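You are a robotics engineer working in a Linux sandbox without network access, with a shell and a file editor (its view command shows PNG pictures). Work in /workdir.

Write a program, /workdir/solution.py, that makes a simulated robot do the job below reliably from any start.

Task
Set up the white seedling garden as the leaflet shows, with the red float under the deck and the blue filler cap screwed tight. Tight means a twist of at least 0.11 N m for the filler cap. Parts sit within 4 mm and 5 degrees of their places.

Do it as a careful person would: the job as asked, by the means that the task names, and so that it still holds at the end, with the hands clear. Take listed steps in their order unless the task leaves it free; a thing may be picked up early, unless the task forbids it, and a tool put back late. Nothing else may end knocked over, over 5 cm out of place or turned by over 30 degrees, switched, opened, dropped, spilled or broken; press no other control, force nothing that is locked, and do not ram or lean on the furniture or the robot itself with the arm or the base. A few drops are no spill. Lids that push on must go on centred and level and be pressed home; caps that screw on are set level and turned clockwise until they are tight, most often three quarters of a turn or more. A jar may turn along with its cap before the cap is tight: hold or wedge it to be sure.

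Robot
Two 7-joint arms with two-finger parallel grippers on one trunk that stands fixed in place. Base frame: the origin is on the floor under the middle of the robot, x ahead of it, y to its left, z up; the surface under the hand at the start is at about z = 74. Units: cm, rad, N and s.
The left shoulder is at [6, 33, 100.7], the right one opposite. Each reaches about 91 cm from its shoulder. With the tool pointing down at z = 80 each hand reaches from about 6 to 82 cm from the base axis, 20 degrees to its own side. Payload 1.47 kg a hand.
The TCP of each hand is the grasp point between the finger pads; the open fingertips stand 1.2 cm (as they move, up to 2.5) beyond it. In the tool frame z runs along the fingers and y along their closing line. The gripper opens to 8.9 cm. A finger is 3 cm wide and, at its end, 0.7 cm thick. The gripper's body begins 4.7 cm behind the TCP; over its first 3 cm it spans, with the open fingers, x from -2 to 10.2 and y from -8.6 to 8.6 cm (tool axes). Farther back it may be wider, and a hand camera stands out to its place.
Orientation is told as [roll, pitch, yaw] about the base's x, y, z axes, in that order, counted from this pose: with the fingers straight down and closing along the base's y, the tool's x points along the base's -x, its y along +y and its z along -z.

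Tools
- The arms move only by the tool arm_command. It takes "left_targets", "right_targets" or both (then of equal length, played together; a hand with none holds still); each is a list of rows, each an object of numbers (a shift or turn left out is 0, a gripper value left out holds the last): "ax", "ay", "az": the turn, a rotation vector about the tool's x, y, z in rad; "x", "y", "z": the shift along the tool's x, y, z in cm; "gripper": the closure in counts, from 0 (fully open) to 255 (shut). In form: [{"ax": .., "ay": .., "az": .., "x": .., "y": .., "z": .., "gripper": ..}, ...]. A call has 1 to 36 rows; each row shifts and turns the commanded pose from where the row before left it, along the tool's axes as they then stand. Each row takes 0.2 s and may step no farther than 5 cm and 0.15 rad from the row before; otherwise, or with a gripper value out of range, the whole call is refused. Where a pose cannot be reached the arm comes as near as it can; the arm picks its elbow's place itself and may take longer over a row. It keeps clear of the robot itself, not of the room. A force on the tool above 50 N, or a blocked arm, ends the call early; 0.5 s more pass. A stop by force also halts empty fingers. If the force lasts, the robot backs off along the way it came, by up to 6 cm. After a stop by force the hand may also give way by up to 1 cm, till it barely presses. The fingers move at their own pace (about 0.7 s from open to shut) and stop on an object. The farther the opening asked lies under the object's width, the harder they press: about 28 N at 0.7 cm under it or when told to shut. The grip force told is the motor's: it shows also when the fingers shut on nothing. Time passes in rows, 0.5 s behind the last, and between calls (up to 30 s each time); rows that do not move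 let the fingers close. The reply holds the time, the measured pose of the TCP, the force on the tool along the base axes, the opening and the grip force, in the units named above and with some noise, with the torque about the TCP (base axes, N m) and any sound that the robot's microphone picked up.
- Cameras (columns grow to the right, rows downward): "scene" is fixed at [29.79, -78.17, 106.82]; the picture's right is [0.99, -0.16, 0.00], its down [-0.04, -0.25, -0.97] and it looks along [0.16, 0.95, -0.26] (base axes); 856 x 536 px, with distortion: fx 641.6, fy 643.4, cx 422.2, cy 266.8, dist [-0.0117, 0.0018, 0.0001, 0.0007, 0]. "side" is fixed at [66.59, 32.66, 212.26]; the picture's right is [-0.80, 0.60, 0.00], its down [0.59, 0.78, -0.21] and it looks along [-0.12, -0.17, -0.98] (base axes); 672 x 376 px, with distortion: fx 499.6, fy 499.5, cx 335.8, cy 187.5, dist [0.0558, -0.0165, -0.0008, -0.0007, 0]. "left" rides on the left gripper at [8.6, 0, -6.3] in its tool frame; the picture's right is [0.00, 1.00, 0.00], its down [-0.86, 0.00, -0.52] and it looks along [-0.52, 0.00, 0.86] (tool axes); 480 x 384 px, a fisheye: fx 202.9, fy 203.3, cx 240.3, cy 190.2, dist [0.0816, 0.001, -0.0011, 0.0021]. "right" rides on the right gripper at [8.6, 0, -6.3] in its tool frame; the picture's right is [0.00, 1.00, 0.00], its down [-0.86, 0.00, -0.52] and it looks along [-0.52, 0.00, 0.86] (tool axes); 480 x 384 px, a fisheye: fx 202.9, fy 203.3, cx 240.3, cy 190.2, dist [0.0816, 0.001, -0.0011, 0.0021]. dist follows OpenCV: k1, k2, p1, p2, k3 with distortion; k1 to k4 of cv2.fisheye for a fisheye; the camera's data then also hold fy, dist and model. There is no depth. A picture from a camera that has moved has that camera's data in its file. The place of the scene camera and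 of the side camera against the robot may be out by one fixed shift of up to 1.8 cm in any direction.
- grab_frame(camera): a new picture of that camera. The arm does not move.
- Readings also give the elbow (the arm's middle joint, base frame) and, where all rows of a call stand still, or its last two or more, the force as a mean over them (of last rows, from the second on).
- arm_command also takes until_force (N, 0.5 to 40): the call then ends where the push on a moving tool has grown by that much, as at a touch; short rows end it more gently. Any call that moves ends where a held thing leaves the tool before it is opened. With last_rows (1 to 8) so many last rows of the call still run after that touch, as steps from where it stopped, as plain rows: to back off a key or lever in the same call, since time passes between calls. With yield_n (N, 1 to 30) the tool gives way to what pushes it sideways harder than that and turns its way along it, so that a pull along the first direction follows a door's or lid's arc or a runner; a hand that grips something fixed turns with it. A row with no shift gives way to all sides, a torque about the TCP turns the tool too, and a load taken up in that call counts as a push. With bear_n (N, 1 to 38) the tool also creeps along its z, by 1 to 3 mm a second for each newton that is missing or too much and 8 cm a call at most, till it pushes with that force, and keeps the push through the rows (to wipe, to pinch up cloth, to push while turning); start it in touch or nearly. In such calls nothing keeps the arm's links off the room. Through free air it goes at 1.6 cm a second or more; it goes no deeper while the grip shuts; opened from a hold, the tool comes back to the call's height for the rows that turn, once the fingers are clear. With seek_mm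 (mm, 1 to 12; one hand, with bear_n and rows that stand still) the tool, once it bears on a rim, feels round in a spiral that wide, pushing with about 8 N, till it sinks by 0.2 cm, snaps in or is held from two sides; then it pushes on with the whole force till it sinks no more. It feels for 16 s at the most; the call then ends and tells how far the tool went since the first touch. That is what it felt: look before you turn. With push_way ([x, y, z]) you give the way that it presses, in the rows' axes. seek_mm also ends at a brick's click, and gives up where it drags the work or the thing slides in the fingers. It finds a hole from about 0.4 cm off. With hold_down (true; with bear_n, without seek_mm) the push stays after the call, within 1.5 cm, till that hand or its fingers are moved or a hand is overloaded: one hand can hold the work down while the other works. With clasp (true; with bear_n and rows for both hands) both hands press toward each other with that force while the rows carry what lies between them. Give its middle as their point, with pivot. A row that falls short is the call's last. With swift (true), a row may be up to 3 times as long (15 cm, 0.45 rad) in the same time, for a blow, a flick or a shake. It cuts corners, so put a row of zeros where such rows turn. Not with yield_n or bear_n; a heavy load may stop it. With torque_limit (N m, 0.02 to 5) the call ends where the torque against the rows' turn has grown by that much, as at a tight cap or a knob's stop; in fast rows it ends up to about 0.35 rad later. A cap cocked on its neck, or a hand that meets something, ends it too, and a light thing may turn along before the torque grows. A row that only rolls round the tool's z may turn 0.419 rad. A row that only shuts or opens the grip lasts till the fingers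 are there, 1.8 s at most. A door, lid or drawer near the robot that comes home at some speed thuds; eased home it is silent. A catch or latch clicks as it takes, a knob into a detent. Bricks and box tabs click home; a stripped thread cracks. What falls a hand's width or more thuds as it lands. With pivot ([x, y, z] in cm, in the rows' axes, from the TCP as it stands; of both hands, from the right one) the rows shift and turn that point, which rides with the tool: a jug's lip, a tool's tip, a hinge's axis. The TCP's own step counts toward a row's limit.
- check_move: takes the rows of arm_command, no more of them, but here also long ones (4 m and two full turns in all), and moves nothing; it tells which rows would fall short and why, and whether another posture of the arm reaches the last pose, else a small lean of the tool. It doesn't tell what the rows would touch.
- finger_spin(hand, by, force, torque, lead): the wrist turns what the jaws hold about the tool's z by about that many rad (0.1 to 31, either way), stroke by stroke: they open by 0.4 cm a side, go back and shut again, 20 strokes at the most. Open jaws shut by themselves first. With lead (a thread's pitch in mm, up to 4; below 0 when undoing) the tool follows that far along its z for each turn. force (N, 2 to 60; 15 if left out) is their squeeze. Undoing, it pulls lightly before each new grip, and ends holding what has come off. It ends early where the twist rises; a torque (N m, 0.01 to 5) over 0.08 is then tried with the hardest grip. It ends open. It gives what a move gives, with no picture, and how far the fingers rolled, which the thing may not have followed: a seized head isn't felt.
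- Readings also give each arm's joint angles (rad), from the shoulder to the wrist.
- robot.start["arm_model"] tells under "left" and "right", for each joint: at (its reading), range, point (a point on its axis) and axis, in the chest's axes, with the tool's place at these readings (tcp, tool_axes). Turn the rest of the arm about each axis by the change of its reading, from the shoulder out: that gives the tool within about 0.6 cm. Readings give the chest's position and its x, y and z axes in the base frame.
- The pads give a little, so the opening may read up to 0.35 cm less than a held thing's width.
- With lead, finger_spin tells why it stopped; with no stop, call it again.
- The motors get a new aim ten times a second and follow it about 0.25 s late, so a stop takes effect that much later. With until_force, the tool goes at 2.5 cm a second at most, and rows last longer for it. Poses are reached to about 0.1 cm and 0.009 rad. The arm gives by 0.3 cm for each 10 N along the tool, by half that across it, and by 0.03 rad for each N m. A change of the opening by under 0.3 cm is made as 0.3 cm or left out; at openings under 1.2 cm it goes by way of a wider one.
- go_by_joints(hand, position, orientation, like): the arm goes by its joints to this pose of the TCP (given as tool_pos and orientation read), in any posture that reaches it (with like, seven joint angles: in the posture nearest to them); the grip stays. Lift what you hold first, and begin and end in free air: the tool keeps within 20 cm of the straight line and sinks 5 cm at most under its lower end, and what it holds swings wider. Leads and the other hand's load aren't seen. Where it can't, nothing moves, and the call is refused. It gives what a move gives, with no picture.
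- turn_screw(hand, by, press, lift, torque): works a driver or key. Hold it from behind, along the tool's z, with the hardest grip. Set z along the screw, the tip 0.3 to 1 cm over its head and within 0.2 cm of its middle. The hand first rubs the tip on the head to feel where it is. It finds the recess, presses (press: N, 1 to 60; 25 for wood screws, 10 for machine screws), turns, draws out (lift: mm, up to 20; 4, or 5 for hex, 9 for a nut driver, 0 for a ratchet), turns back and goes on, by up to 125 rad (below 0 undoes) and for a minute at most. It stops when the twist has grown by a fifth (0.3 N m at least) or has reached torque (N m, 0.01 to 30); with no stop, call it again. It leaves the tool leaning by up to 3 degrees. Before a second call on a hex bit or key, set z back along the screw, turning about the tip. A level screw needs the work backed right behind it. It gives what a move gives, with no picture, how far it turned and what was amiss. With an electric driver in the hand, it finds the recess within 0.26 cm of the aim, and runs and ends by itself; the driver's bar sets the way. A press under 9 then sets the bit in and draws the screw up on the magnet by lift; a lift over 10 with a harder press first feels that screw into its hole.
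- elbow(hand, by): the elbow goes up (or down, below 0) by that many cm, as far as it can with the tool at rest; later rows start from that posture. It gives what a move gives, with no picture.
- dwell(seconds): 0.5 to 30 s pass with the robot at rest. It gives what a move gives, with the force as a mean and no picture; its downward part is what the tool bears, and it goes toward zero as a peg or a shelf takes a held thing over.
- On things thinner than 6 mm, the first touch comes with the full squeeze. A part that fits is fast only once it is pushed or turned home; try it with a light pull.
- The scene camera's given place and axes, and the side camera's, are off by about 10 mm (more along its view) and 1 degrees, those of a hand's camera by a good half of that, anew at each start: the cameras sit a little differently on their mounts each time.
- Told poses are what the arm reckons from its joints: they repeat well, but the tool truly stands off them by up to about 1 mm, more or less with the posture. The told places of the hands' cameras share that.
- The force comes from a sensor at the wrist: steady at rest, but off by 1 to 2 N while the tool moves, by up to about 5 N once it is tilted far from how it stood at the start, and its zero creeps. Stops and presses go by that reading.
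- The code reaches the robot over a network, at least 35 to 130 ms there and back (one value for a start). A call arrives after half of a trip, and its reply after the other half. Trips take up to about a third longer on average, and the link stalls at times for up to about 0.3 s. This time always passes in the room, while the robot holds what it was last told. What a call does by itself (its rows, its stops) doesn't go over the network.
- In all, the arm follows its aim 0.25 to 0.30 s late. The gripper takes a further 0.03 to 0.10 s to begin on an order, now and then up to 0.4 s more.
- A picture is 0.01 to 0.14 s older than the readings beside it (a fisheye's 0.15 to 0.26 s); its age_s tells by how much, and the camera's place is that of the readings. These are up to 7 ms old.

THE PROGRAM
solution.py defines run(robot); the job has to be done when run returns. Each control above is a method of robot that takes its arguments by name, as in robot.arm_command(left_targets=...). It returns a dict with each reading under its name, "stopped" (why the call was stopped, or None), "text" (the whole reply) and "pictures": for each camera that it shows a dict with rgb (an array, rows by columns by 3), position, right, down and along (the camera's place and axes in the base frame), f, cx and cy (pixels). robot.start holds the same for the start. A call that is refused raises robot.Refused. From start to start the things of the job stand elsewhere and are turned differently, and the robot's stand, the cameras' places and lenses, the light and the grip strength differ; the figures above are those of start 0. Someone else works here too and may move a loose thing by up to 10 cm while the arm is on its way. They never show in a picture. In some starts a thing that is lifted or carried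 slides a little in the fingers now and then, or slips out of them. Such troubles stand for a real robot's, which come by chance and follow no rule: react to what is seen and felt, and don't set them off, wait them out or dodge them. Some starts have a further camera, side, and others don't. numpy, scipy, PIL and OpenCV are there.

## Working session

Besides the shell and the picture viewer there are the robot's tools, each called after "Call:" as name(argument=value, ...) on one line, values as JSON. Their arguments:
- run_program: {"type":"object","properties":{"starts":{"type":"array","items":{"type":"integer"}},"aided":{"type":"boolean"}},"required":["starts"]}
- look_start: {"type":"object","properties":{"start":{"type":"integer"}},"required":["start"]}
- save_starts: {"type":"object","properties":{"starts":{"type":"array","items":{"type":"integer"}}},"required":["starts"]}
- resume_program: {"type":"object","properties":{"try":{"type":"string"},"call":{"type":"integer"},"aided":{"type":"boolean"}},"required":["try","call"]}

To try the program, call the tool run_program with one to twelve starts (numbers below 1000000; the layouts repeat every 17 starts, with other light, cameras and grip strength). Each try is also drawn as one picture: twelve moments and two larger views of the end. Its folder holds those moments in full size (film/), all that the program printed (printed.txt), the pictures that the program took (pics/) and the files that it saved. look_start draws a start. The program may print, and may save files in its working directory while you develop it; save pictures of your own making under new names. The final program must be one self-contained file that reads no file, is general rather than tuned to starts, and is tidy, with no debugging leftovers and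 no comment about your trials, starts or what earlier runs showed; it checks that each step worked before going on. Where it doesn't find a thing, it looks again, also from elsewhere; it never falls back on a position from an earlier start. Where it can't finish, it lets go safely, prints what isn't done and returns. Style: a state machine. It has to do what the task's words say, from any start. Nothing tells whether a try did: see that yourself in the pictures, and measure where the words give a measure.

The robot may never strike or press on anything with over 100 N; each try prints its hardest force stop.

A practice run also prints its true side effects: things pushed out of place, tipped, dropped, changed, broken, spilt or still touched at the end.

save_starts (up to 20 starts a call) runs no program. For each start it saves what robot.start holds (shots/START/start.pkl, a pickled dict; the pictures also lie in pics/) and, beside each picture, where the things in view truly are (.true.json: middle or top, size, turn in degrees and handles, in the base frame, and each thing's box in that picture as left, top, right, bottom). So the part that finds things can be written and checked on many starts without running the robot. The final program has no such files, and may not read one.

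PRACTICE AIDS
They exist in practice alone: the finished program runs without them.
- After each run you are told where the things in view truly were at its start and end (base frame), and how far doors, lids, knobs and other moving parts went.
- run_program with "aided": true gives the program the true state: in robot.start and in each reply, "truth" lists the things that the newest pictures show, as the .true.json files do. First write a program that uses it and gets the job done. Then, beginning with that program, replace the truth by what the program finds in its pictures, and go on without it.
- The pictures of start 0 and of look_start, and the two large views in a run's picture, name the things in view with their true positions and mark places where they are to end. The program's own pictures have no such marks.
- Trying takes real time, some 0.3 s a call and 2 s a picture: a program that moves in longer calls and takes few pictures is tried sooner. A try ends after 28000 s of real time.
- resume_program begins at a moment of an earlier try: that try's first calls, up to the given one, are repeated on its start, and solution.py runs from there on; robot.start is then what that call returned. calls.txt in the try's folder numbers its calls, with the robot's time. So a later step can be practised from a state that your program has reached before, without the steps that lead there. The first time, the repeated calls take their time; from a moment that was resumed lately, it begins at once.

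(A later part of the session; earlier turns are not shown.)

```bash
cd /workdir && cat src/i_plan.py src/j_job.py dev/log.py dev/skip.py
```

```text
# ---------------------------------------------------------------- the leaflet's steps

# A part goes to its seat on the part of an earlier step, its base. It comes in from lead above
# the seat. It is pressed home with push, or let go at drop above the seat if fingers don't fit.
# A part that hides its base from the hand's camera has the base measured before it is taken.
Step = namedtuple("Step", "name kind base seat lead push drop hides", defaults=(0, 0, False))
PLACES = ("at the float's end", "in the middle", "at the cap's end")

STAGES = [
    [Step("float", FLOAT, "tank", (STEM_X, HOLE_Y, FLOOR), 1.7, drop=0.1)],
    [Step("deck", DECK, "tank", (0, 0, LEDGE), 2.7, push=6, hides=True)],
    [Step("filler cap", CAP, "deck", (NECK_X, HOLE_Y, 0.65), 1.6, push=6, drop=0.7)],
    [Step(f"net cup {place}", CUP, "deck", (x, HOLE_Y, PLATE - 3.75), 3.75, drop=0.8)
     for place, x in zip(PLACES, HOLE_XS)],
    [Step(f"plug {place}", PLUG, "deck", (x, HOLE_Y, PLATE - 3.35), 4.6, drop=0.7)
     for place, x in zip(PLACES, HOLE_XS)],
    [Step(f"dome {place}", DOME, "deck", (x, HOLE_Y, PLATE + 0.35), 3.0, push=6)
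     for place, x in zip(PLACES, HOLE_XS)],
    [Step(kind.name, kind, "deck", (x, RAIL_Y, 0.7), 1.2, push=5) for kind, x in zip(MARKERS, HOLE_XS)],
    [Step(f"post {place}", POST, "tank", (x, 0, 3.0), 3.5, push=8)
     for place, x in zip(PLACES[::2], (-SOCKET_X, SOCKET_X))],
    [Step("lamp bar", BAR, "tank", (0, 0, 18.3), 1.7, push=8, hides=True)]]


# ---------------------------------------------------------------- choosing a grip

# A tool that is tilted about its closing line reaches farther; above zero the camera is on top.
TILTS = (0.0, 0.15, -0.15, 0.3, -0.3, 0.45, -0.45, 0.6, 0.78)
PICK_RISE, RELEASE_ROOM = 9.0, 0.8

# hold is the tool's pose in the part's frame.
Plan = namedtuple("Plan", "cost hand grip hold")
# A straight way down to a part, or a seat, at frame; joints is the posture at its top.
Way = namedtuple("Way", "cost frame joints")


def hold_of(grip, tilt):
    """The tool's pose in the part's frame, with the fingers' lowest corner at the grip's depth."""
    heading = turn(grip.yaw * UP)
    rotation = heading @ turn((0, tilt, 0)) @ TOOL_DOWN
    tip = grip.point + heading @ (-0.85 * np.sin(tilt), 0, 1.5 * abs(np.sin(tilt)))
    return pose(tip - fingertip(grip.width) * rotation[:, 2], rotation)


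def best_way(hand, kind, frame, hold, rise, openings, obstacles):
    """The best of the turns in which the hand can come down to a part of the kind at frame."""
    frames = [frame @ upright(0, 0, 0, 2 * np.pi * k / kind.places) for k in range(kind.places)]
    strokes = [[raised(frame @ hold, share * rise) for share in (1, 0.6, 0.3, 0)] for frame in frames]
    spheres = np.vstack([PALM_BEADS] + [finger_beads(opening) for opening in openings])
    costs, joints = hand.postures(strokes, Bodies(obstacles), spheres)
    best = np.argmin(costs)
    return Way(costs[best], frames[best], joints[best])


def way_to_part(plan, part, obstacles):
    return best_way(plan.hand, part.kind, part.frame, plan.hold, PICK_RISE,
                    (plan.grip.opening, plan.grip.width), obstacles)


def way_to_seat(plan, step, seat, obstacles):
    rise = max(step.lead + 3, TABLE + RIM + 3 - seat[2, 3])
    return best_way(plan.hand, step.kind, raised(seat, step.drop), plan.hold, rise - step.drop,
                    (plan.grip.width + RELEASE_ROOM,), obstacles)


def plan_for(room, part, step, seat):
    """The hand and hold that serve best both to take the part and to seat it, or None."""
    best = Plan(np.inf, None, None, None)
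    for tilt in TILTS:
        for hand in room.hands:
            obstacles = room.obstacles(hand, [part], later=True)
            crossing = max(0, -hand.arm.sign * part.frame[1, 3]) / 20
            for grip in part.kind.grips:
                cost = 3 * abs(tilt) + 0.1 * abs(grip.point[0]) + crossing
                plan = Plan(cost, hand, grip, hold_of(grip, tilt))
                if plan.cost + 0.5 < best.cost:
                    plan = plan._replace(cost=plan.cost + way_to_part(plan, part, obstacles).cost)
                if plan.cost + 0.5 < best.cost:
                    plan = plan._replace(cost=plan.cost + way_to_seat(plan, step, seat, obstacles).cost)
                    best = min(best, plan, key=lambda plan: plan.cost)
    return best if best.hand else None

# ---------------------------------------------------------------- the state machine

TOUCH, TIGHT, SEATED = 4.0, 0.2, 0.4
FEEL = ((0, 0), (0, 0.15), (0, -0.15), (0.15, 0), (-0.15, 0), (0, 0.3), (0, -0.3))


class Job:
    """Each state is a method that returns the next state."""

    def __init__(self, robot):
        self.room = Room(robot)
        self.placed, self.setbacks = {}, 0
        self.step = self.part = self.plan = None

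    def run(self, state):
        while state:
            try:
                state = state()
            except (Setback, self.room.robot.Refused) as trouble:
                print(f"Setback: {trouble}")
                state = None

    @property
    def hand(self):
        return self.plan.hand

    def seat_of(self, step):
        return self.placed[step.base].frame @ pose(step.seat)

    def survey(self):
        room = self.room
        views = room.views
        for hand, y in ((room.right, -22), (room.left, 24)):
            views += room.look_round(hand, (58, y, TABLE), 44, (0, hand.arm.sign * np.pi / 2, np.pi))
            room.rest(hand)
        deck = Thing(DECK)
        deck.frame = spot(deck, views, [], STANDING, room.top)[0][0]
        room.orient(deck, views[2:3], with_mount(1.0))
        room.things.append(deck)
        room.calibrate(room.right, deck, views, 1.0)
        room.calibrate(room.left, deck, views, 0.1)
        room.find_table([view for view in views if view.hand is room.left])
        room.add(lambda: Thing(BAR), views)
        tank, = room.add(lambda: Thing(TANK), views)
        room.orient(tank, views, standing(0.3))
        room.add(loaded_rack, views)
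        behind = (tank.frame[0, 3] + 5, room.top[0, 1] - 10), room.top[1]
        room.add(leaflet, views, 2, area=behind, yaws=np.arange(-1.8, -1.3, 0.05))
        room.unknown, self.placed["tank"] = [], tank
        for hand in room.hands:
            close = room.look_round(hand, deck.frame[:3, 3], 22, np.arange(4) * np.pi / 2)
            room.calibrate(hand, deck, close, 0.1, 0.3)
            views += close
            room.rest(hand)
        for kind, count in ((FLOAT, 1), (CAP, 1), (CUP, 3), (PLUG, 3), (DOME, 3)):
            room.add(lambda: Thing(kind), views, count, area=room.top + (2, -2))
        return self.choose

    def choose(self):
        """Take up the next open step, with the part that has farthest to go."""
        stages = ([step for step in stage if step.name not in self.placed] for stage in STAGES)
        steps = next(filter(None, stages), None)
        if not steps:
            return None
        pairs = [(step, part) for step in steps for part in self.room.things
                 if part.kind is step.kind and part not in self.placed.values()]
        pairs.sort(key=lambda pair: -norm((self.seat_of(pair[0]) - pair[1].frame)[:3, 3]))
        for self.step, self.part in pairs:
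            self.plan = plan_for(self.room, self.part, self.step, self.seat_of(self.step))
            if self.plan:
                return self.approach
        raise Setback(f"no way to take the {steps[0].kind.name}")

    def approach(self):
        """Bring the open hand over the part, and see whether it is still there."""
        room, hand, part = self.room, self.hand, self.part
        room.rest(hand.other)
        if self.step.hides:
            seat = self.seat_of(self.step)
            views = room.look_round(hand, seat[:3, 3], 20, yaw_of(seat) + np.array([0, np.pi]))
            room.refit(self.placed["tank"], views, 0.5)
        way = way_to_part(self.plan, part, room.obstacles(hand, [part]))
        if np.isinf(way.cost):
            raise Setback(f"no way to the {part.name}")
        part.frame = way.frame
        hand.set_opening(self.plan.grip.opening)
        hand.travel(way.joints)
        self.views = [hand.picture()]
        if not room.refit(part, self.views, 0.5):
            raise Setback(f"the {part.name} isn't where it was")
        return self.grasp

    def grasp(self):
        room, hand, part = self.room, self.hand, self.part
        _, _, grip, hold = self.plan
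        hand.shift(raised(part.frame @ hold, 7))
        if hand.shift(part.frame @ hold, until_force=5):
            raise Setback(f"the hand met something on its way to the {part.name}")
        room.refit(part, self.views + [hand.picture()], 0.1)
        hand.shift(part.frame @ hold)
        hand.set_opening(0)
        if abs(hand.opening - grip.width + 0.15) > 0.45:
            raise Setback(f"the fingers didn't close on the {part.name}")
        part.mount(hand)
        part.local = pose((0, -carry(part.local, grip.point)[1], 0)) @ part.local
        hand.shift(raised(hand.frame, PICK_RISE), step=2.5)
        return self.carry

    def carry(self):
        """Bring the part over its seat."""
        room, hand, part, step = self.room, self.hand, self.part, self.step
        way = way_to_seat(self.plan, step, self.seat_of(step), room.obstacles(hand))
        if np.isinf(way.cost):
            raise Setback(f"no way to the seat of the {step.name}")
        self.turned = inverse(raised(self.seat_of(step), step.drop)) @ way.frame
        hand.travel(way.joints)
        self.misses = 0
        return self.aim

    def goal(self, height=0.0):
        """The tool's pose that holds the part so high over its seat."""
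        seat = self.seat_of(self.step) @ pose((*FEEL[self.misses], 0), self.turned[:3, :3])
        return raised(seat, height) @ inverse(self.part.local)

    def height(self):
        """How far the held part is above where the fingers should bring it."""
        return (self.part.frame - self.seat_of(self.step))[2, 3] - self.step.drop

    def aim(self):
        """Measure the seat, and the part in the fingers, and line them up."""
        room, hand, part, step = self.room, self.hand, self.part, self.step
        views = []
        for doubt in (0.5, 0.1):
            views.append(hand.picture())
            if not room.measure_load(hand, views):
                raise Setback(f"the {part.name} isn't in the hand")
            if not step.hides and not room.refit(self.placed["tank"], views, doubt):
                raise Setback("the tank isn't where it was")
            hand.shift(self.goal(step.lead + 0.7), until_force=TOUCH)
        return self.seat

    def seat(self):
        """Lower the part into its seat; if it lands on a rim, aim anew, a little to one side."""
        hand, step = self.hand, self.step
        hand.shift(self.goal(step.drop - 0.4 * bool(step.push)), step=0.2, until_force=TOUCH)
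        if step.push:
            hand.press(step.push)
            hand.ease()
        if self.height() < SEATED:
            return self.tighten if step.kind is CAP else self.release
        hand.shift(self.goal(step.lead + 2.5), step=0.5)
        self.misses += 1
        if self.misses == len(FEEL):
            raise Setback(f"the {step.name} doesn't go in")
        return self.aim

    def tighten(self):
        """Turn the cap clockwise, stroke by stroke, bearing down so that the tank stays put."""
        room, hand, cap = self.room, self.hand, self.part
        _, _, grip, hold = self.plan
        centre = self.seat_of(self.step)[:3, 3] + 0.15 * UP
        obstacles = Bodies(room.obstacles(hand, cap.root().group() + self.placed["tank"].group()))
        for _ in range(24):
            slack = hand.twist(centre)
            angle = hand.swing_room(centre, -1, hand.beads(), obstacles) + 0.45
            if angle < 0 and hand.swing(centre, angle, 0.09, torque_limit=0.15, **hand.bearing(6)):
                for _ in range(8):
                    hand.swing(centre, -0.06, 0.03, **hand.bearing(6))
                    if hand.twist(centre) - slack > TIGHT:
                        hand.ease()
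                        return self.release
            hand.ease()
            hand.set_opening(grip.width + RELEASE_ROOM)
            hand.shift(upright(*centre, yaw_of(cap.frame)) @ hold)
            hand.swing(centre, hand.swing_room(centre, 1, hand.beads(), obstacles), 0.14)
            hand.shift(upright(*centre, yaw_of(cap.frame)) @ hold)
            hand.set_opening(0)
            cap.local = inverse(hold)
        raise Setback("the cap doesn't get tight")

    def release(self):
        hand, part, step = self.hand, self.part, self.step
        hand.set_opening(self.plan.grip.width + RELEASE_ROOM)
        part.mount(self.placed[step.base], pose(step.seat))
        hand.shift(raised(hand.frame, 7), step=2)
        return self.check

    def check(self):
        room, hand, part, step = self.room, self.hand, self.part, self.step
        views = [hand.picture()]
        room.refit(self.placed["tank"], views, 0.1)
        fit(part, views, room.scenery(part.group()), np.array([0.15, 0.15, 0.2, 0.02, 0.02, 0.02]))
        self.placed[step.name] = part
        return self.choose


def run(robot):
    job = Job(robot)
    job.run(job.survey)
import pickle, os, traceback, time, io, base64, zlib
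np.set_printoptions(precision=2, suppress=True, linewidth=200)
LOG, SNAPS, DEV = [], {}, {'job': None, 'stop': None}
_trace = open('trace.txt', 'w')
def note(*a): print(*a, file=_trace, flush=True)
def six(f): return np.r_[f[:3, 3], np.degrees(turn_of(f))]
KINDS = {k.name: k for k in [TANK, DECK, FLOAT, CAP, CUP, PLUG, DOME, POST, BAR, RACK, STAND, SHEET] + MARKERS}
def room_state(room):
    ix = lambda b: None if b is None else b.side if isinstance(b, Hand) else room.things.index(b) if b in room.things else None
    return dict(things=[(t.name, ix(t.base), t.local if ix(t.base) is not None else t.frame) for t in room.things], top=room.top,
                hands=[(h.correction, h.doubt, h.wood, h.home) for h in room.hands])
def set_room(room, s):
    room.things = [Thing(KINDS[n]) for n, _, _ in s['things']]; room.top = s['top']; room.unknown = []
    for h, (h.correction, h.doubt, h.wood, h.home) in zip(room.hands, s['hands']): h.riders = []
    for t, (_, b, local) in zip(room.things, s['things']):
        t.mount(None if b is None else getattr(room, b) if isinstance(b, str) else room.things[b], local)
def plain(r): return {k: v for k, v in r.items() if k not in ('pictures', 'text')}
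def snapshot(job):
    ix = lambda t: job.room.things.index(t) if t in job.room.things else None
    o = {k: v for k, v in vars(job).items() if k not in ('room', 'placed', 'step', 'part', 'plan', 'views') and not callable(v)}
    return dict(room=room_state(job.room), placed={k: ix(t) for k, t in job.placed.items()}, step=job.step and job.step.name, part=ix(job.part),
                plan=job.plan and (job.plan.hand.side, tuple(job.plan.grip), job.plan.hold), other=pickle.loads(pickle.dumps(o)), start=DEV['start'], readings=plain(job.room.readings))
def restore(robot, s):
    DEV['start'] = s['start']
    room = Room.__new__(Room); room.robot, room.readings = robot, s['start']
    room.left, room.right = room.hands = [Hand(room, side) for side in HANDS]
    room.readings = {**s['readings'], 'stopped': None}; room.left.aim, room.right.aim = room.left.frame, room.right.frame; room.views = []; set_room(room, s['room'])
    _room = Room.__new__, Room.__init__
    job = Job.__new__(Job); globals()['Room'], keep = (lambda r: room), Room
    Job.__init__(job, robot); globals()['Room'] = keep
    vars(job).update(s['other']); job.placed = {k: room.things[i] for k, i in s['placed'].items()}
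    job.step = next((t for st in STAGES for t in st if t.name == s['step']), None); job.part = None if s['part'] is None else room.things[s['part']]
    job.plan = s['plan'] and Plan(0, getattr(room, s['plan'][0]), Grip(*s['plan'][1]), s['plan'][2]); job.views = []
    return job
class Counted:
    def __init__(s, robot): s.r, s.n, s.start, s.Refused = robot, 0, robot.start, robot.Refused
    def __getattr__(s, name):
        def f(**a):
            s.n += 1
            r = getattr(s.r, name)(**a)
            if name == 'grab_frame': DEV['truth'] = r.get('truth')
            return r
        return f
_view_init = View.__init__
def _logged(self, hand, picture):
    _view_init(self, hand, picture)
    self.number = len(LOG)
    LOG.append((hand.side, plain(hand.room.readings), dict(picture, truth=DEV.get('truth')), room_state(hand.room)))
    note(f'  pic {self.number}')
View.__init__ = _logged
_call = Room.call
def _told(self, control, **a):
    t = self.readings['time_s']; s = _call(self, control, **a); r = self.readings
    side = a.get('hand') or ('left' if 'left_targets' in a else 'right')
    if control == 'go_by_joints':
        note(f"  go {side} {np.array(a['position'])} q {np.array(r[side+'_joint angles'])} dq {np.abs(np.array(r[side+'_joint angles'])-a['like']).max():.2f} dp {norm(np.array(r[side+'_tool_pos'])-a['position']):.2f} w {r[side+'_gripper_width']} {r['time_s']-t:.1f}s {s or ''}")
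    elif control == 'dwell' and DEV.get('state') == 'tighten' and r[DEV['job'].hand.side + '_torque'][2] > 0.05:
        note('  dwell', r[DEV['job'].hand.side + '_wrist_force'], r[DEV['job'].hand.side + '_torque'])
    elif control != 'dwell':
        o = {k: v for k, v in a.items() if not k.endswith('targets') and k not in ('push_way', 'pivot')}
        note(f"  {control[:3]} {o or ''} {r[side+'_tool_pos']} m{(getattr(self, side).frame - getattr(self, side).aim)[:3, 3]} F {r[side+'_wrist_force']} T {r[side+'_torque']} w {r[side+'_gripper_width']} g {r[side+'_grip_force']} el {np.array(r[side+'_elbow'])[1]} {r['time_s']-t:.1f}s {(s or '')[:17] + (s or '')[28:90]}".replace(', ', ','))
    extra = [(k, v) for k, v in r.items() if k not in ('pictures', 'text', 'stopped', 'time_s', 'truth') and not k.startswith(('left', 'right', 'chest', 'stopped'))]
    if extra: note('     !', extra)
    if DEV.get('text'): note(r['text'])
    return s
Room.call = _told
TRUE = {'tank': ('tank', 3.5), 'deck': ('deck', 1.1), 'float': ('float', 4.1), 'net cup': ('cup', 2.5), 'plug': ('plug', 2.6), 'dome': ('dome', 2.3), 'post': ('post', 8.5), 'marker': ('marker', 2.3)}
def error(thing, frame):
    k = TRUE.get(thing.name if 'marker' not in thing.name else 'marker'); T = DEV.get('truth')
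    if not k or not T: return ''
    T = T['things'] if isinstance(T, dict) else T
    e = [carry(frame, (0, 0, k[1])) - t['centre'] for t in T if k[0] in t['name']]
    return f' e {min(e, key=norm).round(1)}' if e and min(map(norm, e)) < 4 else ''
_fit = fit
def fit(thing, views, others, spread, pivot=None, alone=False):
    m = _fit(thing, views, others, spread, pivot, alone)
    if DEV['job'] and DEV.get('state') not in ('survey', 'search') and spread is not SLID and not DEV.get('quiet'):
        p = thing.frame if pivot is None else pivot
        d = inverse(p) @ m.frame @ inverse(thing.frame) @ p
        note(f"    fit {thing.name} {m.share:.2f} {m.count:.0f} d {six(d)}{error(thing, m.frame)}")
    return m
def _report(self, thing, m):
    if DEV.get('state') in ('survey', 'search'): note(f"    found {thing.name} {m.share:.2f} {six(m.frame)}")
Room.report = _report
_ml = Room.measure_load
def _measure_load(self, hand, views):
    b = hand.riders[0].local; ok = _ml(self, hand, views); d = six(hand.riders[0].local @ inverse(b))
    if norm(d[:3]) > 0.25 or norm(d[3:]) > 2.5: note('    SLID', d, error(hand.riders[0], hand.riders[0].frame))
    return ok
Room.measure_load = _measure_load
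def dump():
    pickle.dump(LOG, open('log.pkl', 'wb')); pickle.dump(SNAPS, open('snaps.pkl', 'wb'))
def traced(name):
    inner = getattr(Job, name)
    def state(job):
        n = job.room.robot.n + DEV.get('offset', 0); DEV['state'] = name
        if DEV['stop'] and DEV['stop'](job, name): return None
        SNAPS[n, name] = snapshot(job)
        o = f"[{n}] {name.upper()} t={job.room.readings['time_s']:.0f}"
        if name == 'approach': o += f" {job.step.name} {job.part.frame[:2,3]} {job.hand.side} cost {job.plan.cost:.1f} tilt {lean_of(job.plan.hold @ pose(rotation=TOOL_DOWN)):.2f}"
        if name in ('release', 'tighten', 'choose') and job.part is not None and job.step.base in job.placed: o += f" off {six(inverse(job.seat_of(job.step)) @ job.part.frame)}"
        note(o)
        return inner(job)
    state.__name__ = name
    setattr(Job, name, state)
for _n in 'survey choose approach grasp carry aim seat tighten release check search recover inspect give_up set_aside'.split():
    if hasattr(Job, _n): traced(_n)
RESUME = None
def run(robot):
    robot = Counted(robot); t0 = time.process_time()
    try:
        if RESUME:
            (DEV['offset'], name), s = pickle.loads(zlib.decompress(base64.b64decode(RESUME))); job = restore(robot, s)
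        else:
            DEV['start'] = plain(robot.start); job = Job(robot); name = 'survey'
        DEV['job'] = job
        job.run(getattr(job, name))
    except Exception:
        traceback.print_exc()
    note('cpu', time.process_time() - t0)
    dump()
def _run(job, state):
    n = 0
    while state:
        try: state = state()
        except (Setback, job.room.robot.Refused) as t:
            note('SETBACK', t); n += 1; state = job.choose
            if n > 4 or not job.step or job.step.name in ('float', 'deck'): print('stop', job.step and job.step.name, str(t)[:60]); return
            print(job.step.name, str(t)[:70]); DEV['state'] = 'skip'
            if job.plan:
                h = job.hand; h.picture(); h.set_opening(6.5)
                if h.riders: job.part.mount(None)
                h.shift(raised(h.frame, 5)); h.picture()
            job.placed[job.step.name] = job.part
            if job.part in job.room.things: job.part.mount(None); job.part.frame = pose((0, 0, 0))
Job.run = _run
```

```bash
cd /workdir && cat sum.py tr.sh t9.py off.py resume.py; ./sum.py 020 | cut -c1-200
```

```text
#!/usr/bin/env python3
"""sum.py RUN [start..] : events per start"""
import sys,glob,re
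for d in sorted(glob.glob(f'/workdir/runs/{sys.argv[1]}_*'),key=lambda d:int(d.split('start')[1])):
    if sys.argv[2:] and d.split('start')[1] not in sys.argv[2:]: continue
    print('==',d.split('/')[-1]); step=''; state=''; pic=''; seats=0; call=''
    for l in open(d+'/trace.txt'):
        l=re.sub(r' +',' ',l.strip()).replace('[ ','[').replace(' ]',']')
        m=re.match(r'\[(\d+)\] (\w+) t=\d+ ?(.*)',l)
        if m:
            call,state=m[1],m[2]
            if state=='APPROACH':
                if seats>1: print(f'  {step}: {seats} tries')
                step=re.sub(r" at the| in the|'s end| cost \S+|\[.*\] ",'',m[3]); seats=0
            seats+=state=='SEAT'
        elif l.startswith('pic'): pic=l[4:]
        elif l.startswith(('SLID','SETBACK','!','Setback','DOUBT')): print(f'  {call} {state[:4]} p{pic} {step}: {l[:110]}')
        elif l.startswith('fit') and ' e [' in l and state!='CHECK':
            e=[float(x) for x in l.split(' e [')[1][:-1].split()]; sh=float(re.search(r' (\d\.\d\d) \d+ d',l)[1])
            if max(map(abs,e))>0.35 and seats==0: print(f'  {call} {state[:4]} p{pic} {step}: {l[:110]}')
    if seats>1: print(f'  {step}: {seats} tries')
#!/bin/bash
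# tr.sh RUN [from-pattern] : compact trace
f=$(ls -d /workdir/runs/$1* | head -1)/trace.txt
sed -n "/${2:-.}/,\$p" $f | grep -v "^  go.*s $" | grep -v "^  arm  .*s $" | sed 's/  */ /g; s/\[ /[/g; s/ \]/]/g' | awk '/^ pic/{printf "%s", $0; next} {print}' | cut -c1-${W:-190}
"""t9.py half run_start:pic:name[:n] ... zoomed overlays from several runs (name '-' = whole picture; half may be given per item as :hN)"""
from show import *
ims=[]; C={}; labels=[]
for a in sys.argv[2:]:
    run,i,name,*o=a.split(':'); run=run.replace('_','_start'); half=next((float(x[1:]) for x in o if x[0]=='h'),float(sys.argv[1]))
    if run not in C: C[run]=load(run)
    L,S,room=C[run]; v=at(L,room,int(i)); labels.append(a[4:])
    if name=='-': ims.append(cv2.resize(whole(v,room,'n' not in o)[:,72:648],(400,400),interpolation=cv2.INTER_AREA)); continue
    t=min([t for t in room.things if t.name.startswith(name)],key=lambda t:norm(t.frame[:3,3]-v.hand.frame[:3,3])); P=carry(t.frame,np.vstack([e.points for e in t.kind.edges]).mean(0))
    ims.append(overlay(v,[t],P,half,400,room.scenery(t.group()),1.2,'n' not in o))
lib.grid(ims,min(4,len(ims)),'v/a.png',labels)
import glob,pickle,json,sys,time
for f in sorted(glob.glob('/workdir/src/*.py')): exec(compile(open(f).read(),f,'exec'))
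import lib
np.set_printoptions(precision=2,suppress=True,linewidth=170)
def truth(n):
    n%=17; T={}
    for k in (n,n+17,n+34):
        for f in glob.glob(f'/workdir/shots/{k}/pics/*.true.json'):
            for t in json.load(open(f))['things']: T[(t['name'],tuple(np.round(t['centre'])))]=t
    return list(T.values())
class Stub:
    class Refused(Exception): pass
def replay(folder):
    L=pickle.load(open(folder+'/log.pkl','rb')); r=Stub(); r.start={**L[0][1],'pictures':{L[0][0]:L[0][2],L[1][0]:L[1][2]}}
    room=Room(r); V=[]
    for e in L:
        side,rd,p=e[:3]
        room.readings=rd; h=room.left if side=='left' else room.right
        v=View(h,p); v.pic=p; v.rd=rd; v.extra=e[3:] ; V.append(v)
    return room,V
def libcam(v):
    c=v.camera; return lib.Cam({**v.pic,'position':c[:3,3],'right':c[:3,0],'down':c[:3,1],'along':c[:3,2]})
def overlay(v,things,P,half,size=450,others=(),gain=1.4,dots=True):
    im,vc=lib.zoom(libcam(v),P,half,size,gain); im=im.copy()
    for t in things:
        p=visible_edges(t,v,opaque(list(others)+t.solids()),False)[0]
        for u in vc.proj(p):
            if np.all(abs(u)<5000) and dots: cv2.circle(im,(int(round(u[0]*16)),int(round(u[1]*16))),12,(255,0,255),-1,cv2.LINE_AA,4)
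    return im
def xyy(f): return np.r_[f[:2,3],np.degrees(yaw_of(f))]
"""resume.py RUN CALL [STATE] -> dev/resume.py holding that snapshot"""
import sys,pickle,zlib,base64,glob
S=pickle.load(open(glob.glob(f'runs/{sys.argv[1]}*')[0]+'/snaps.pkl','rb'))
k=[k for k in S if k[0]==int(sys.argv[2]) and (len(sys.argv)<4 or k[1]==sys.argv[3])][0]
open('dev/resume.py','w').write(f"RESUME = {base64.b64encode(zlib.compress(pickle.dumps((k,S[k]))))!r}\n"); print(k)
== 020_start63
  225 AIM p40 net cup middle left tilt 0.30: SLID [-0.17 0.02 0.31 -0.01 -4.7 -0.] e [-0.3 0.1 -0.4]
  225 AIM p41 net cup middle left tilt 0.30: fit net cup 0.75 65 d [-0.03 0.02 0.01 -0.01 0.01 -0.] e [-0.2 0.1 -0.4]
  305 AIM p55 plug middle left tilt 0.30: SLID [-1.28 -0.01 1.46 0.04 2.62 0.01] e [-0.5 0.3 -1.8]
  305 AIM p56 plug middle left tilt 0.30: fit plug 0.80 65 d [0.01 -0. -0. 0.05 -0.13 0.01] e [-0.5 0.3 -1.7]
  330 AIM p60 plug float left tilt 0.30: SLID [-1.04 -0.03 0.16 0.05 7.65 0.01] e [-0.2 0.1 -0.4]
  358 AIM p65 dome cap left tilt 0.45: fit dome 0.56 47 d [0.06 -0.02 0.17 0.01 0.78 0.] e [0.2 -0.1 0.5]
  dome middle left tilt 0.30: 3 tries
  612 AIM p111 lamp bar right tilt 0.30: SETBACK the lamp bar isn't in the hand
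== 020_start64
  97 AIM p25 deck left tilt 0.00: SLID [-0.1 0. 0.21 0.29 3.07 -0.27] e [-0. -0. 0.1]
  dome middle left tilt 0.30: 5 tries
  470 GRAS p82 dome float left tilt 0.15: SETBACK the fingers didn't close on the dome
  597 APPR p105 post cap right tilt 0.15: fit post 0.65 59 d [0.01 0. 0. 0. 0. -0.] e [0.1 1.4 -0.]
  601 GRAS p105 post cap right tilt 0.15: SETBACK the hand met something on its way to the post
== 020_start65
  95 AIM p25 deck right tilt 0.00: fit deck 0.38 73 d [-0.02 0.05 0.1 -0.16 1.53 0.05] e [0. 0.1 0.4]
  95 AIM p25 deck right tilt 0.00: SETBACK the deck isn't in the hand
== 020_start66
  308 AIM p55 plug middle left tilt 0.30: SLID [-0.79 0.02 0.44 -0.03 3.54 -0.01] e [-0.3 0.2 -0.6]
  308 AIM p56 plug middle left tilt 0.30: fit plug 0.87 68 d [-0.01 0. 0.01 0.03 0.15 0.01] e [-0.3 0.2 -0.6]
  334 AIM p60 plug float left tilt 0.15: SETBACK the plug isn't in the hand
  334 AIM p61 plug float left tilt 0.15: ! [('heard', 'thud')]
  426 SEAT p78 dome cap left tilt 0.45: SETBACK the dome at the cap's end doesn't go in
  dome cap left tilt 0.45: 7 tries
  518 SEAT p96 dome middle left tilt 0.30: SETBACK the dome in the middle doesn't go in
  dome middle left tilt 0.30: 7 tries
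  dome float left tilt 0.15: 2 tries
  701 SEAT p131 yellow marker right tilt 0.00: SETBACK the yellow marker doesn't go in
  yellow marker right tilt 0.00: 7 tries
  743 APPR p139 post cap right tilt 0.00: fit post 0.63 57 d [-0.03 0. 0. 0. 0. -0.] e [-1.1 1.3 -0.]
  747 GRAS p139 post cap right tilt 0.00: SETBACK the hand met something on its way to the post
== 020_start67
  188 SEAT p43 filler cap right tilt 0.00: SETBACK the filler cap doesn't go in
  filler cap right tilt 0.00: 7 tries
  258 GRAS p56 net cup float left tilt 0.15: SETBACK the hand met something on its way to the net cup
  dome cap left tilt 0.30: 2 tries
== 020_start68
  341 AIM p60 plug cap left tilt 0.00: SLID [-0.8 -0.01 1.06 -0. 1.67 0.] e [-0.6 -0.3 -0.9]
  341 AIM p61 plug cap left tilt 0.00: fit plug 0.85 68 d [0. 0.01 0. -0.04 -0. -0.] e [-0.7 -0.3 -1.]
  dome float left tilt 0.00: 3 tries
== 020_start69
  filler cap right tilt 0.00: 4 tries
  481 AIM p86 green marker right tilt 0.00: SETBACK the green marker isn't in the hand
  587 AIM p106 post cap right tilt 0.00: SLID [-1.58 -0.03 0.87 0.15 -10.72 0.04] e [-2.7 -0.1 -0.8]
  587 AIM p107 post cap right tilt 0.00: fit post 0.73 116 d [-0.01 -0.01 -0.04 -0. 1.39 0.] e [-2.3 -0.1 -1.2]
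  620 AIM p113 lamp bar right tilt 0.00: SLID [-0.01 -0.08 0.26 0.06 -1.18 0.06]
== 020_start70
  232 AIM p41 net cup middle left tilt 0.30: SLID [0.03 -0.04 0.42 0.02 -10.92 0.] e [-0.4 0.3 -0.4]
  286 SEAT p53 net cup middle left tilt 0.30: SETBACK the net cup in the middle doesn't go in
  net cup middle left tilt 0.30: 7 tries
  613 AIM p114 post cap right tilt 0.00: fit tank 0.65 503 d [0.04 -0.04 0. 0. 0. -0.11] e [0.4 0.1 0.]
```

```bash
cd /workdir && W=170 ./tr.sh 020_start67 "APPROACH.*filler" | head -48; echo ------; W=170 ./tr.sh 020_start66 "APPROACH.*dome at the cap" | head -42
```

```text
[107] APPROACH t=162 filler cap [39.24 -41.89] right cost 0.4 tilt 0.00
 pic 28 fit cap 0.96 46 d [0.06 -0.11 0. 0. 0. -0.05]
[111] GRASP t=168
 arm {'until_force': 5} [39.32,-41.95,77.17] m[0.02 0.05 0.04] F [-0.6,0.2,-0.2] T [-0.02,-0.09,-0.02] w 5.24 g 0.1 el -34.5 3.5s 
 pic 29 fit cap 0.93 89 d [0. 0.01 0. 0. 0. -0.]
[118] CARRY t=178
[122] AIM t=183
 pic 30 fit cap 0.90 28 d [-0.01 0.05 -0.03 -0.04 -0.24 0.]
 fit tank 0.78 233 d [0.05 0.09 0. 0. 0. 0.05] e [0. 0.1 0.]
 arm {'until_force': 4.0} [62.57,-24.54,86.14] m[0.04 -0.04 0.04] F [-0.9,0.3,0.4] T [-0.04,-0.12,-0.02] w 3.57 g 21.5 el -30.29 2.5s 
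 pic 31 fit cap 0.92 56 d [0.02 0.01 -0.01 -0.01 -0.14 0.]
 fit tank 0.79 414 d [0.01 -0. 0. 0. 0. 0.03] e [0.1 0.1 0.]
 arm {'until_force': 4.0} [62.6,-24.46,86.12] m[0.03 0.03 0.03] F [-0.5,0.1,0.3] T [0.0,-0.08,-0.02] w 3.57 g 22.0 el -30.29 1.1s 
[128] SEAT t=189
 arm {'until_force': 4.0} [62.64,-24.49,85.36] m[0.07 -0. 1.27] F [-0.4,0.4,0.4] T [-0.05,-0.08,-0.02] w 3.57 g 22.1 el -30.18 2.0s stopped in row 7 ): the force on the t
 arm {'bear_n': 6} [62.68,-24.48,85.36] m[0.04 0.01 0.] F [-0.6,0.1,5.6] T [-0.06,0.03,-0.01] w 3.57 g 22.1 el -30.2 1.5s 
[132] AIM t=195
 pic 32 fit cap 0.94 28 d [-0. 0. 0.01 -0. -0.07 0.]
 fit tank 0.79 228 d [0. -0.01 0. 0. 0. -0.05] e [0.1 0.1 0.]
 arm {'until_force': 4.0} [62.74,-24.59,86.09] m[0.03 -0.07 -0.] F [-0.5,0.6,0.6] T [-0.08,-0.07,-0.02] w 3.57 g 21.8 el -30.2 1.5s 
 pic 33 fit cap 0.95 58 d [0. 0.01 -0. -0. -0.14 -0.]
 fit tank 0.81 414 d [0. 0.01 0. 0. 0. 0.] e [0.1 0.1 0.]
 arm {'until_force': 4.0} [62.72,-24.58,86.08] m[-0. -0.07 -0.01] F [-0.6,0.2,0.1] T [-0.02,-0.08,-0.02] w 3.57 g 22.4 el -30.2 1.1s 
[138] SEAT t=200
 arm {'until_force': 4.0} [62.75,-24.59,85.35] m[0.03 -0.08 1.26] F [-0.7,0.1,0.5] T [-0.01,-0.1,-0.02] w 3.57 g 22.3 el -30.2 2.0s stopped in row 7 ): the force on the t
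 arm {'bear_n': 6} [62.8,-24.57,85.35] m[0.05 0.02 0.] F [-0.3,-0.3,5.1] T [-0.01,-0.03,-0.01] w 3.57 g 21.0 el -30.09 1.5s 
[142] AIM t=206
 pic 34 fit cap 0.97 30 d [-0.01 -0.01 -0. 0.01 -0.03 0.]
 fit tank 0.80 228 d [0.01 -0.02 0. 0. 0. -0.02] e [0.1 0.1 0.]
 arm {'until_force': 4.0} [62.43,-24.54,86.11] m[0.02 -0.04 0.02] F [-0.4,0.5,0.2] T [-0.07,-0.04,-0.02] w 3.57 g 22.1 el -30.08 1.5s 
 pic 35 fit cap 0.96 60 d [0. 0. 0. 0. -0.04 -0.]
 fit tank 0.82 413 d [-0.01 0.01 0. 0. 0. 0.03] e [0.1 0.1 0.]
 arm {'until_force': 4.0} [62.4,-24.52,86.15] m[-0.01 -0.03 0.06] F [-0.2,0.8,0.3] T [-0.1,-0.01,-0.02] w 3.57 g 22.0 el -30.08 1.1s 
[148] SEAT t=211
 arm {'until_force': 4.0} [62.47,-24.51,85.36] m[0.06 -0.02 1.27] F [-0.6,0.4,0.5] T [-0.04,-0.1,-0.01] w 3.57 g 21.3 el -30.0 2.1s stopped in row 8 ): the force on the t
 arm {'bear_n': 6} [62.46,-24.5,85.34] m[-0.01 0.01 -0.02] F [-2.1,0.6,5.9] T [-0.07,-0.1,-0.03] w 3.57 g 21.6 el -30.02 1.5s 
[152] AIM t=218
 pic 36 fit cap 0.97 29 d [0.01 0. 0.02 0. 0.03 -0.]
 fit tank 0.80 226 d [0. -0.01 0. 0. 0. -0.02] e [0.1 0.1 0.]
 arm {'until_force': 4.0} [62.52,-24.68,85.99] m[-0.03 -0.03 -0.12] F [-0.8,0.3,0.2] T [-0.03,-0.12,-0.01] w 3.57 g 22.9 el -30.11 1.6s 
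 pic 37 fit cap 0.95 57 d [-0. 0. -0.01 -0. -0.07 0.]
 fit tank 0.83 415 d [-0.03 0.01 0. 0. 0. 0.07] e [0. 0.1 0.]
 arm {'until_force': 4.0} [62.53,-24.69,85.98] m[-0.01 -0.05 -0.12] F [-0.6,0.4,-0.1] T [-0.05,-0.08,-0.02] w 3.57 g 21.2 el -30.11 1.1s 
[158] SEAT t=222
 arm {'until_force': 4.0} [62.58,-24.67,85.38] m[0.04 -0.03 1.28] F [-0.8,0.5,0.5] T [-0.05,-0.14,-0.02] w 3.57 g 22.0 el -30.09 1.6s stopped in row 5 ): the force on the
 arm {'bear_n': 6} [62.6,-24.64,85.36] m[0.02 0.03 -0.02] F [-2.1,-0.6,6.2] T [-0.02,-0.03,0.0] w 3.57 g 22.1 el -30.09 1.5s 
[162] AIM t=228
 pic 38 fit cap 0.96 29 d [0. 0. 0.01 -0. -0.04 0.]
------
[342] APPROACH t=514 dome at the cap's end [43.24 44.39] left cost 1.7 tilt 0.45
 pic 63 fit dome 0.71 69 d [-0.02 0.18 0. 0. 0. -0.] e [-0.1 0.1 0.]
[346] GRASP t=522
 arm {'until_force': 5} [43.68,44.13,78.53] m[0.03 -0.01 0.04] F [-0.6,0.6,0.7] T [-0.12,-0.12,-0.01] w 6.44 g 0.0 el 33.41 3.4s 
 pic 64 fit dome 0.60 118 d [0.07 -0.02 0. 0. 0. -0.] e [-0. 0.1 0.]
[353] CARRY t=532
[360] AIM t=540
 pic 65 fit dome 0.55 48 d [-0.03 -0.01 -0.11 0.02 0.36 0.01] e [0.1 -0. 0.1]
 fit tank 0.68 196 d [0.02 -0. 0. 0. 0. 0.06] e [0. -0.1 0.]
 arm {'until_force': 4.0} [68.96,-14.46,88.85] m[-0.02 -0. -0.03] F [-1.0,0.9,0.8] T [-0.1,-0.08,-0.01] w 4.84 g 25.5 el 16.41 2.0s 
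 pic 66 fit dome 0.59 100 d [-0.08 0.03 -0.07 0.01 1.05 0.01] e [-0.1 -0. 0.1]
 fit tank 0.69 390 d [-0.01 0.01 0. 0. 0. -0.02] e [0. -0.1 0.]
 arm {'until_force': 4.0} [69.04,-14.51,88.83] m[-0.03 -0.04 -0.02] F [-0.7,0.9,1.1] T [-0.11,-0.03,-0.02] w 4.84 g 26.6 el 16.2 1.6s 
[366] SEAT t=546
 arm {'until_force': 4.0} [69.16,-14.55,86.23] m[0.09 -0.08 1.48] F [-0.8,0.8,2.2] T [-0.06,-0.08,-0.01] w 4.84 g 25.9 el 16.0 4.1s stopped in row 17): the force on the t
 arm {'bear_n': 6} [69.16,-14.55,86.22] m[0. 0. -0.01] F [-1.8,1.1,5.2] T [-0.08,-0.14,-0.02] w 4.84 g 25.7 el 15.99 1.5s 
[370] AIM t=555
 pic 67 fit dome 0.61 52 d [-0.01 -0.01 -0. 0.02 0.46 0.01] e [-0. -0. 0.2]
 fit tank 0.70 199 d [0.01 -0. 0. 0. 0. -0.01] e [0. -0.1 0.]
 arm {'until_force': 4.0} [69.21,-14.42,88.84] m[-0.03 0.06 -0.02] F [-0.6,0.9,1.2] T [-0.12,-0.03,-0.02] w 4.84 g 25.8 el 16.22 2.1s 
 pic 68 fit dome 0.61 102 d [-0.04 0.01 0.01 0.01 0.5 0.01] e [-0.1 0.1 0.1]
 fit tank 0.72 402 d [-0.02 0.01 0. 0. 0. 0.] e [0. -0.1 0.]
 arm {'until_force': 4.0} [69.21,-14.42,88.79] m[-0.05 0.06 -0.09] F [-1.1,1.0,1.0] T [-0.12,-0.09,-0.03] w 4.84 g 25.8 el 16.09 1.7s 
[376] SEAT t=561
 arm {'until_force': 4.0} [69.27,-14.53,85.88] m[0.01 -0.05 1.1] F [-0.7,1.2,1.6] T [-0.18,-0.09,-0.05] w 4.84 g 25.8 el 15.93 4.4s stopped in row 19): the force on the t
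 arm {'bear_n': 6} [69.25,-14.52,85.87] m[-0.02 0.01 -0.01] F [-0.5,1.1,5.2] T [-0.08,-0.1,-0.05] w 4.84 g 26.3 el 15.91 1.5s 
[380] AIM t=570
 pic 69 fit dome 0.62 52 d [-0.01 -0.01 0.01 0.02 0.06 0.01] e [-0.1 0.1 0.1]
 fit tank 0.70 203 d [0.01 -0.02 0. 0. 0. 0.02] e [0. -0.1 0.]
 arm {'until_force': 4.0} [68.89,-14.46,88.83] m[-0.08 0.07 -0.07] F [-1.0,1.2,1.0] T [-0.16,-0.09,-0.02] w 4.84 g 26.1 el 16.2 1.9s 
 pic 70 fit dome 0.63 105 d [-0.04 -0. 0.01 0.01 0.27 0.] e [-0.1 0.1 0.1]
 fit tank 0.71 396 d [-0.02 0. 0. 0. 0. -0.02] e [0. -0.1 0.]
 arm {'until_force': 4.0} [68.94,-14.46,88.87] m[-0.04 0.08 -0.05] F [-0.8,0.5,0.8] T [-0.07,-0.08,-0.01] w 4.84 g 26.2 el 16.1 1.5s 
[386] SEAT t=576
 arm {'until_force': 4.0} [69.01,-14.47,86.32] m[0.03 0.07 1.5] F [-1.0,0.8,1.6] T [-0.1,-0.12,-0.03] w 4.84 g 25.5 el 15.99 3.9s stopped in row 16): the force on the too
 arm {'bear_n': 6} [69.03,-14.47,86.31] m[0.02 0. -0.01] F [-0.8,0.8,5.3] T [-0.04,-0.18,-0.01] w 4.84 g 26.3 el 15.99 1.5s 
[390] AIM t=585
 pic 71 fit dome 0.58 49 d [-0.02 0.01 0. 0. 0.24 0.] e [-0.1 0.1 0.]
 fit tank 0.68 197 d [0.02 0.01 0. 0. 0. 0.01] e [0. -0.1 0.]
 arm {'until_force': 4.0} [69.16,-14.65,88.83] m[-0.03 0.02 -0.1] F [-1.0,0.9,0.9] T [-0.11,-0.08,-0.01] w 4.84 g 25.9 el 15.99 1.9s 
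 pic 72 fit dome 0.60 101 d [-0.03 0. 0.01 0.01 0.35 0.] e [-0.1 0.1 0.]
 fit tank 0.69 389 d [-0.01 -0.01 0. 0. 0. -0.02] e [0. -0.1 0.]
```

```bash
cd /workdir && for s in 63 64 66 68 69 70; do echo == $s; W=150 ./tr.sh 020_start$s "APPROACH.*filler" | sed '/RELEASE/q' | grep -A3 -E "SEAT|TIGHTEN|RELEASE" | grep -E "SEAT|TIGHTEN|RELEASE|until_force|'bear_n': 6\}" | grep -v torque_limit | cut -c1-110| head -12; done
```

```text
== 63
[129] SEAT t=188
 arm {'until_force': 4.0} [71.7,-18.08,84.66] m[0.09 0.02 0.35] F [0.0,-0.4,0.0] T [0.04,-0.06,0.0] w 3.53 g 2
 arm {'bear_n': 6} [71.75,-18.07,84.66] m[0.05 0.01 0.] F [-2.6,-1.0,6.2] T [0.0,0.09,0.02] w 3.53 g 27.8 el -
[132] TIGHTEN t=193 off [-0.03 0.09 0.65 0.06 0.13 -74.87]
[177] RELEASE t=284 off [0. 0.01 0.17 0.25 -0.06 63.54]
== 64
[133] SEAT t=196
 arm {'until_force': 4.0} [74.56,-9.66,85.56] m[0.03 -0.01 1.27] F [-0.1,-0.4,-0.7] T [0.06,-0.02,0.01] w 3.53
 arm {'bear_n': 6} [74.54,-9.66,84.66] m[-0.02 0. -0.9] F [-1.3,-0.5,3.0] T [-0.05,0.01,0.02] w 3.53 g 27.6 el
[136] TIGHTEN t=200 off [-0.01 0.04 0.67 0.16 0.26 -74.63]
[199] RELEASE t=305 off [-0.08 0.07 0.1 0.18 0.31 -58.72]
== 66
[129] SEAT t=193
 arm {'until_force': 4.0} [69.76,-19.93,84.46] m[0.02 0.01 0.39] F [-0.9,-0.3,1.6] T [0.06,-0.09,0.0] w 3.52 g
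 arm {'bear_n': 6} [69.77,-19.93,84.46] m[0.01 0. 0.] F [-2.6,-0.8,5.7] T [0.05,0.0,0.01] w 3.52 g 27.5 el -28
[132] TIGHTEN t=198 off [0. -0. 0.69 0.18 -0.25 -165.12]
[180] RELEASE t=296 off [0. 0.02 -0.03 -0.08 0.15 -34.18]
== 68
[129] SEAT t=186
 arm {'until_force': 4.0} [57.78,9.65,84.68] m[0. -0.02 0.41] F [0.0,0.4,0.7] T [-0.1,0.07,0.01] w 3.53 g 28.5
 arm {'bear_n': 6} [57.81,9.66,84.66] m[0.03 0.01 -0.02] F [-1.2,-0.9,6.5] T [-0.18,0.27,0.0] w 3.53 g 27.5 el
[132] TIGHTEN t=191 off [-0.04 0.01 0.7 0.12 -0.08 45.18]
[186] RELEASE t=292 off [0.01 -0.08 0.1 -0.17 -0.26 -119.55]
== 69
[128] SEAT t=182
 arm {'until_force': 4.0} [64.86,-23.73,85.34] m[0.02 -0.06 1.23] F [0.2,-0.2,1.0] T [0.03,0.04,0.0] w 3.55 g 
 arm {'bear_n': 6} [64.94,-23.72,85.34] m[0.08 0.01 0.] F [-2.0,-0.3,6.5] T [-0.07,0.15,-0.01] w 3.55 g 24.6 e
[138] SEAT t=193
 arm {'until_force': 4.0} [64.99,-23.61,85.35] m[0.02 0.04 1.23] F [0.3,-0.2,0.7] T [0.03,0.05,0.01] w 3.55 g 
 arm {'bear_n': 6} [65.03,-23.59,85.35] m[0.04 0.02 0.] F [-1.7,-0.5,6.4] T [-0.01,0.2,0.01] w 3.55 g 24.6 el 
[148] SEAT t=203
 arm {'until_force': 4.0} [64.7,-23.67,85.35] m[0.01 -0.02 1.24] F [-0.2,0.1,0.7] T [-0.01,0.01,0.01] w 3.55 g
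 arm {'bear_n': 6} [64.74,-23.66,85.33] m[0.04 0.01 -0.02] F [-0.4,0.1,5.5] T [-0.09,0.02,0.0] w 3.55 g 24.9 e
[158] SEAT t=214
 arm {'until_force': 4.0} [64.8,-23.76,85.31] m[-0.02 0.03 1.18] F [0.1,0.0,0.2] T [0.0,0.02,0.0] w 3.55 g 25.
 arm {'bear_n': 6} [64.89,-23.74,84.48] m[0.09 0.02 -0.83] F [-1.2,-0.2,4.3] T [0.0,0.13,0.02] w 3.55 g 24.7 e
== 70
[129] SEAT t=188
 arm {'until_force': 4.0} [69.33,-22.69,84.46] m[0. -0. 0.37] F [0.4,-0.1,0.5] T [0.06,0.04,0.0] w 3.52 g 28.1
 arm {'bear_n': 6} [69.34,-22.69,84.45] m[0.01 0. -0.01] F [-3.0,-0.7,6.3] T [0.04,0.14,0.02] w 3.52 g 27.5 el
[132] TIGHTEN t=194 off [0. -0.01 0.67 0.1 -0.34 -179.99]
[182] RELEASE t=293 off [0.12 -0.1 0.01 0.45 0.02 -41.29]
```

```bash
cd /workdir && python3 t9.py 4 020_67:31:cap:h4 020_67:31:cap:n:h4 020_67:30:deck:h16 020_67:32:cap:n:h7 020_68:31:cap:n:h4 020_69:31:cap:n:h4 020_67:28:cap:n:h3 020_67:29:cap:n:h3
```

```text
(no output)
```

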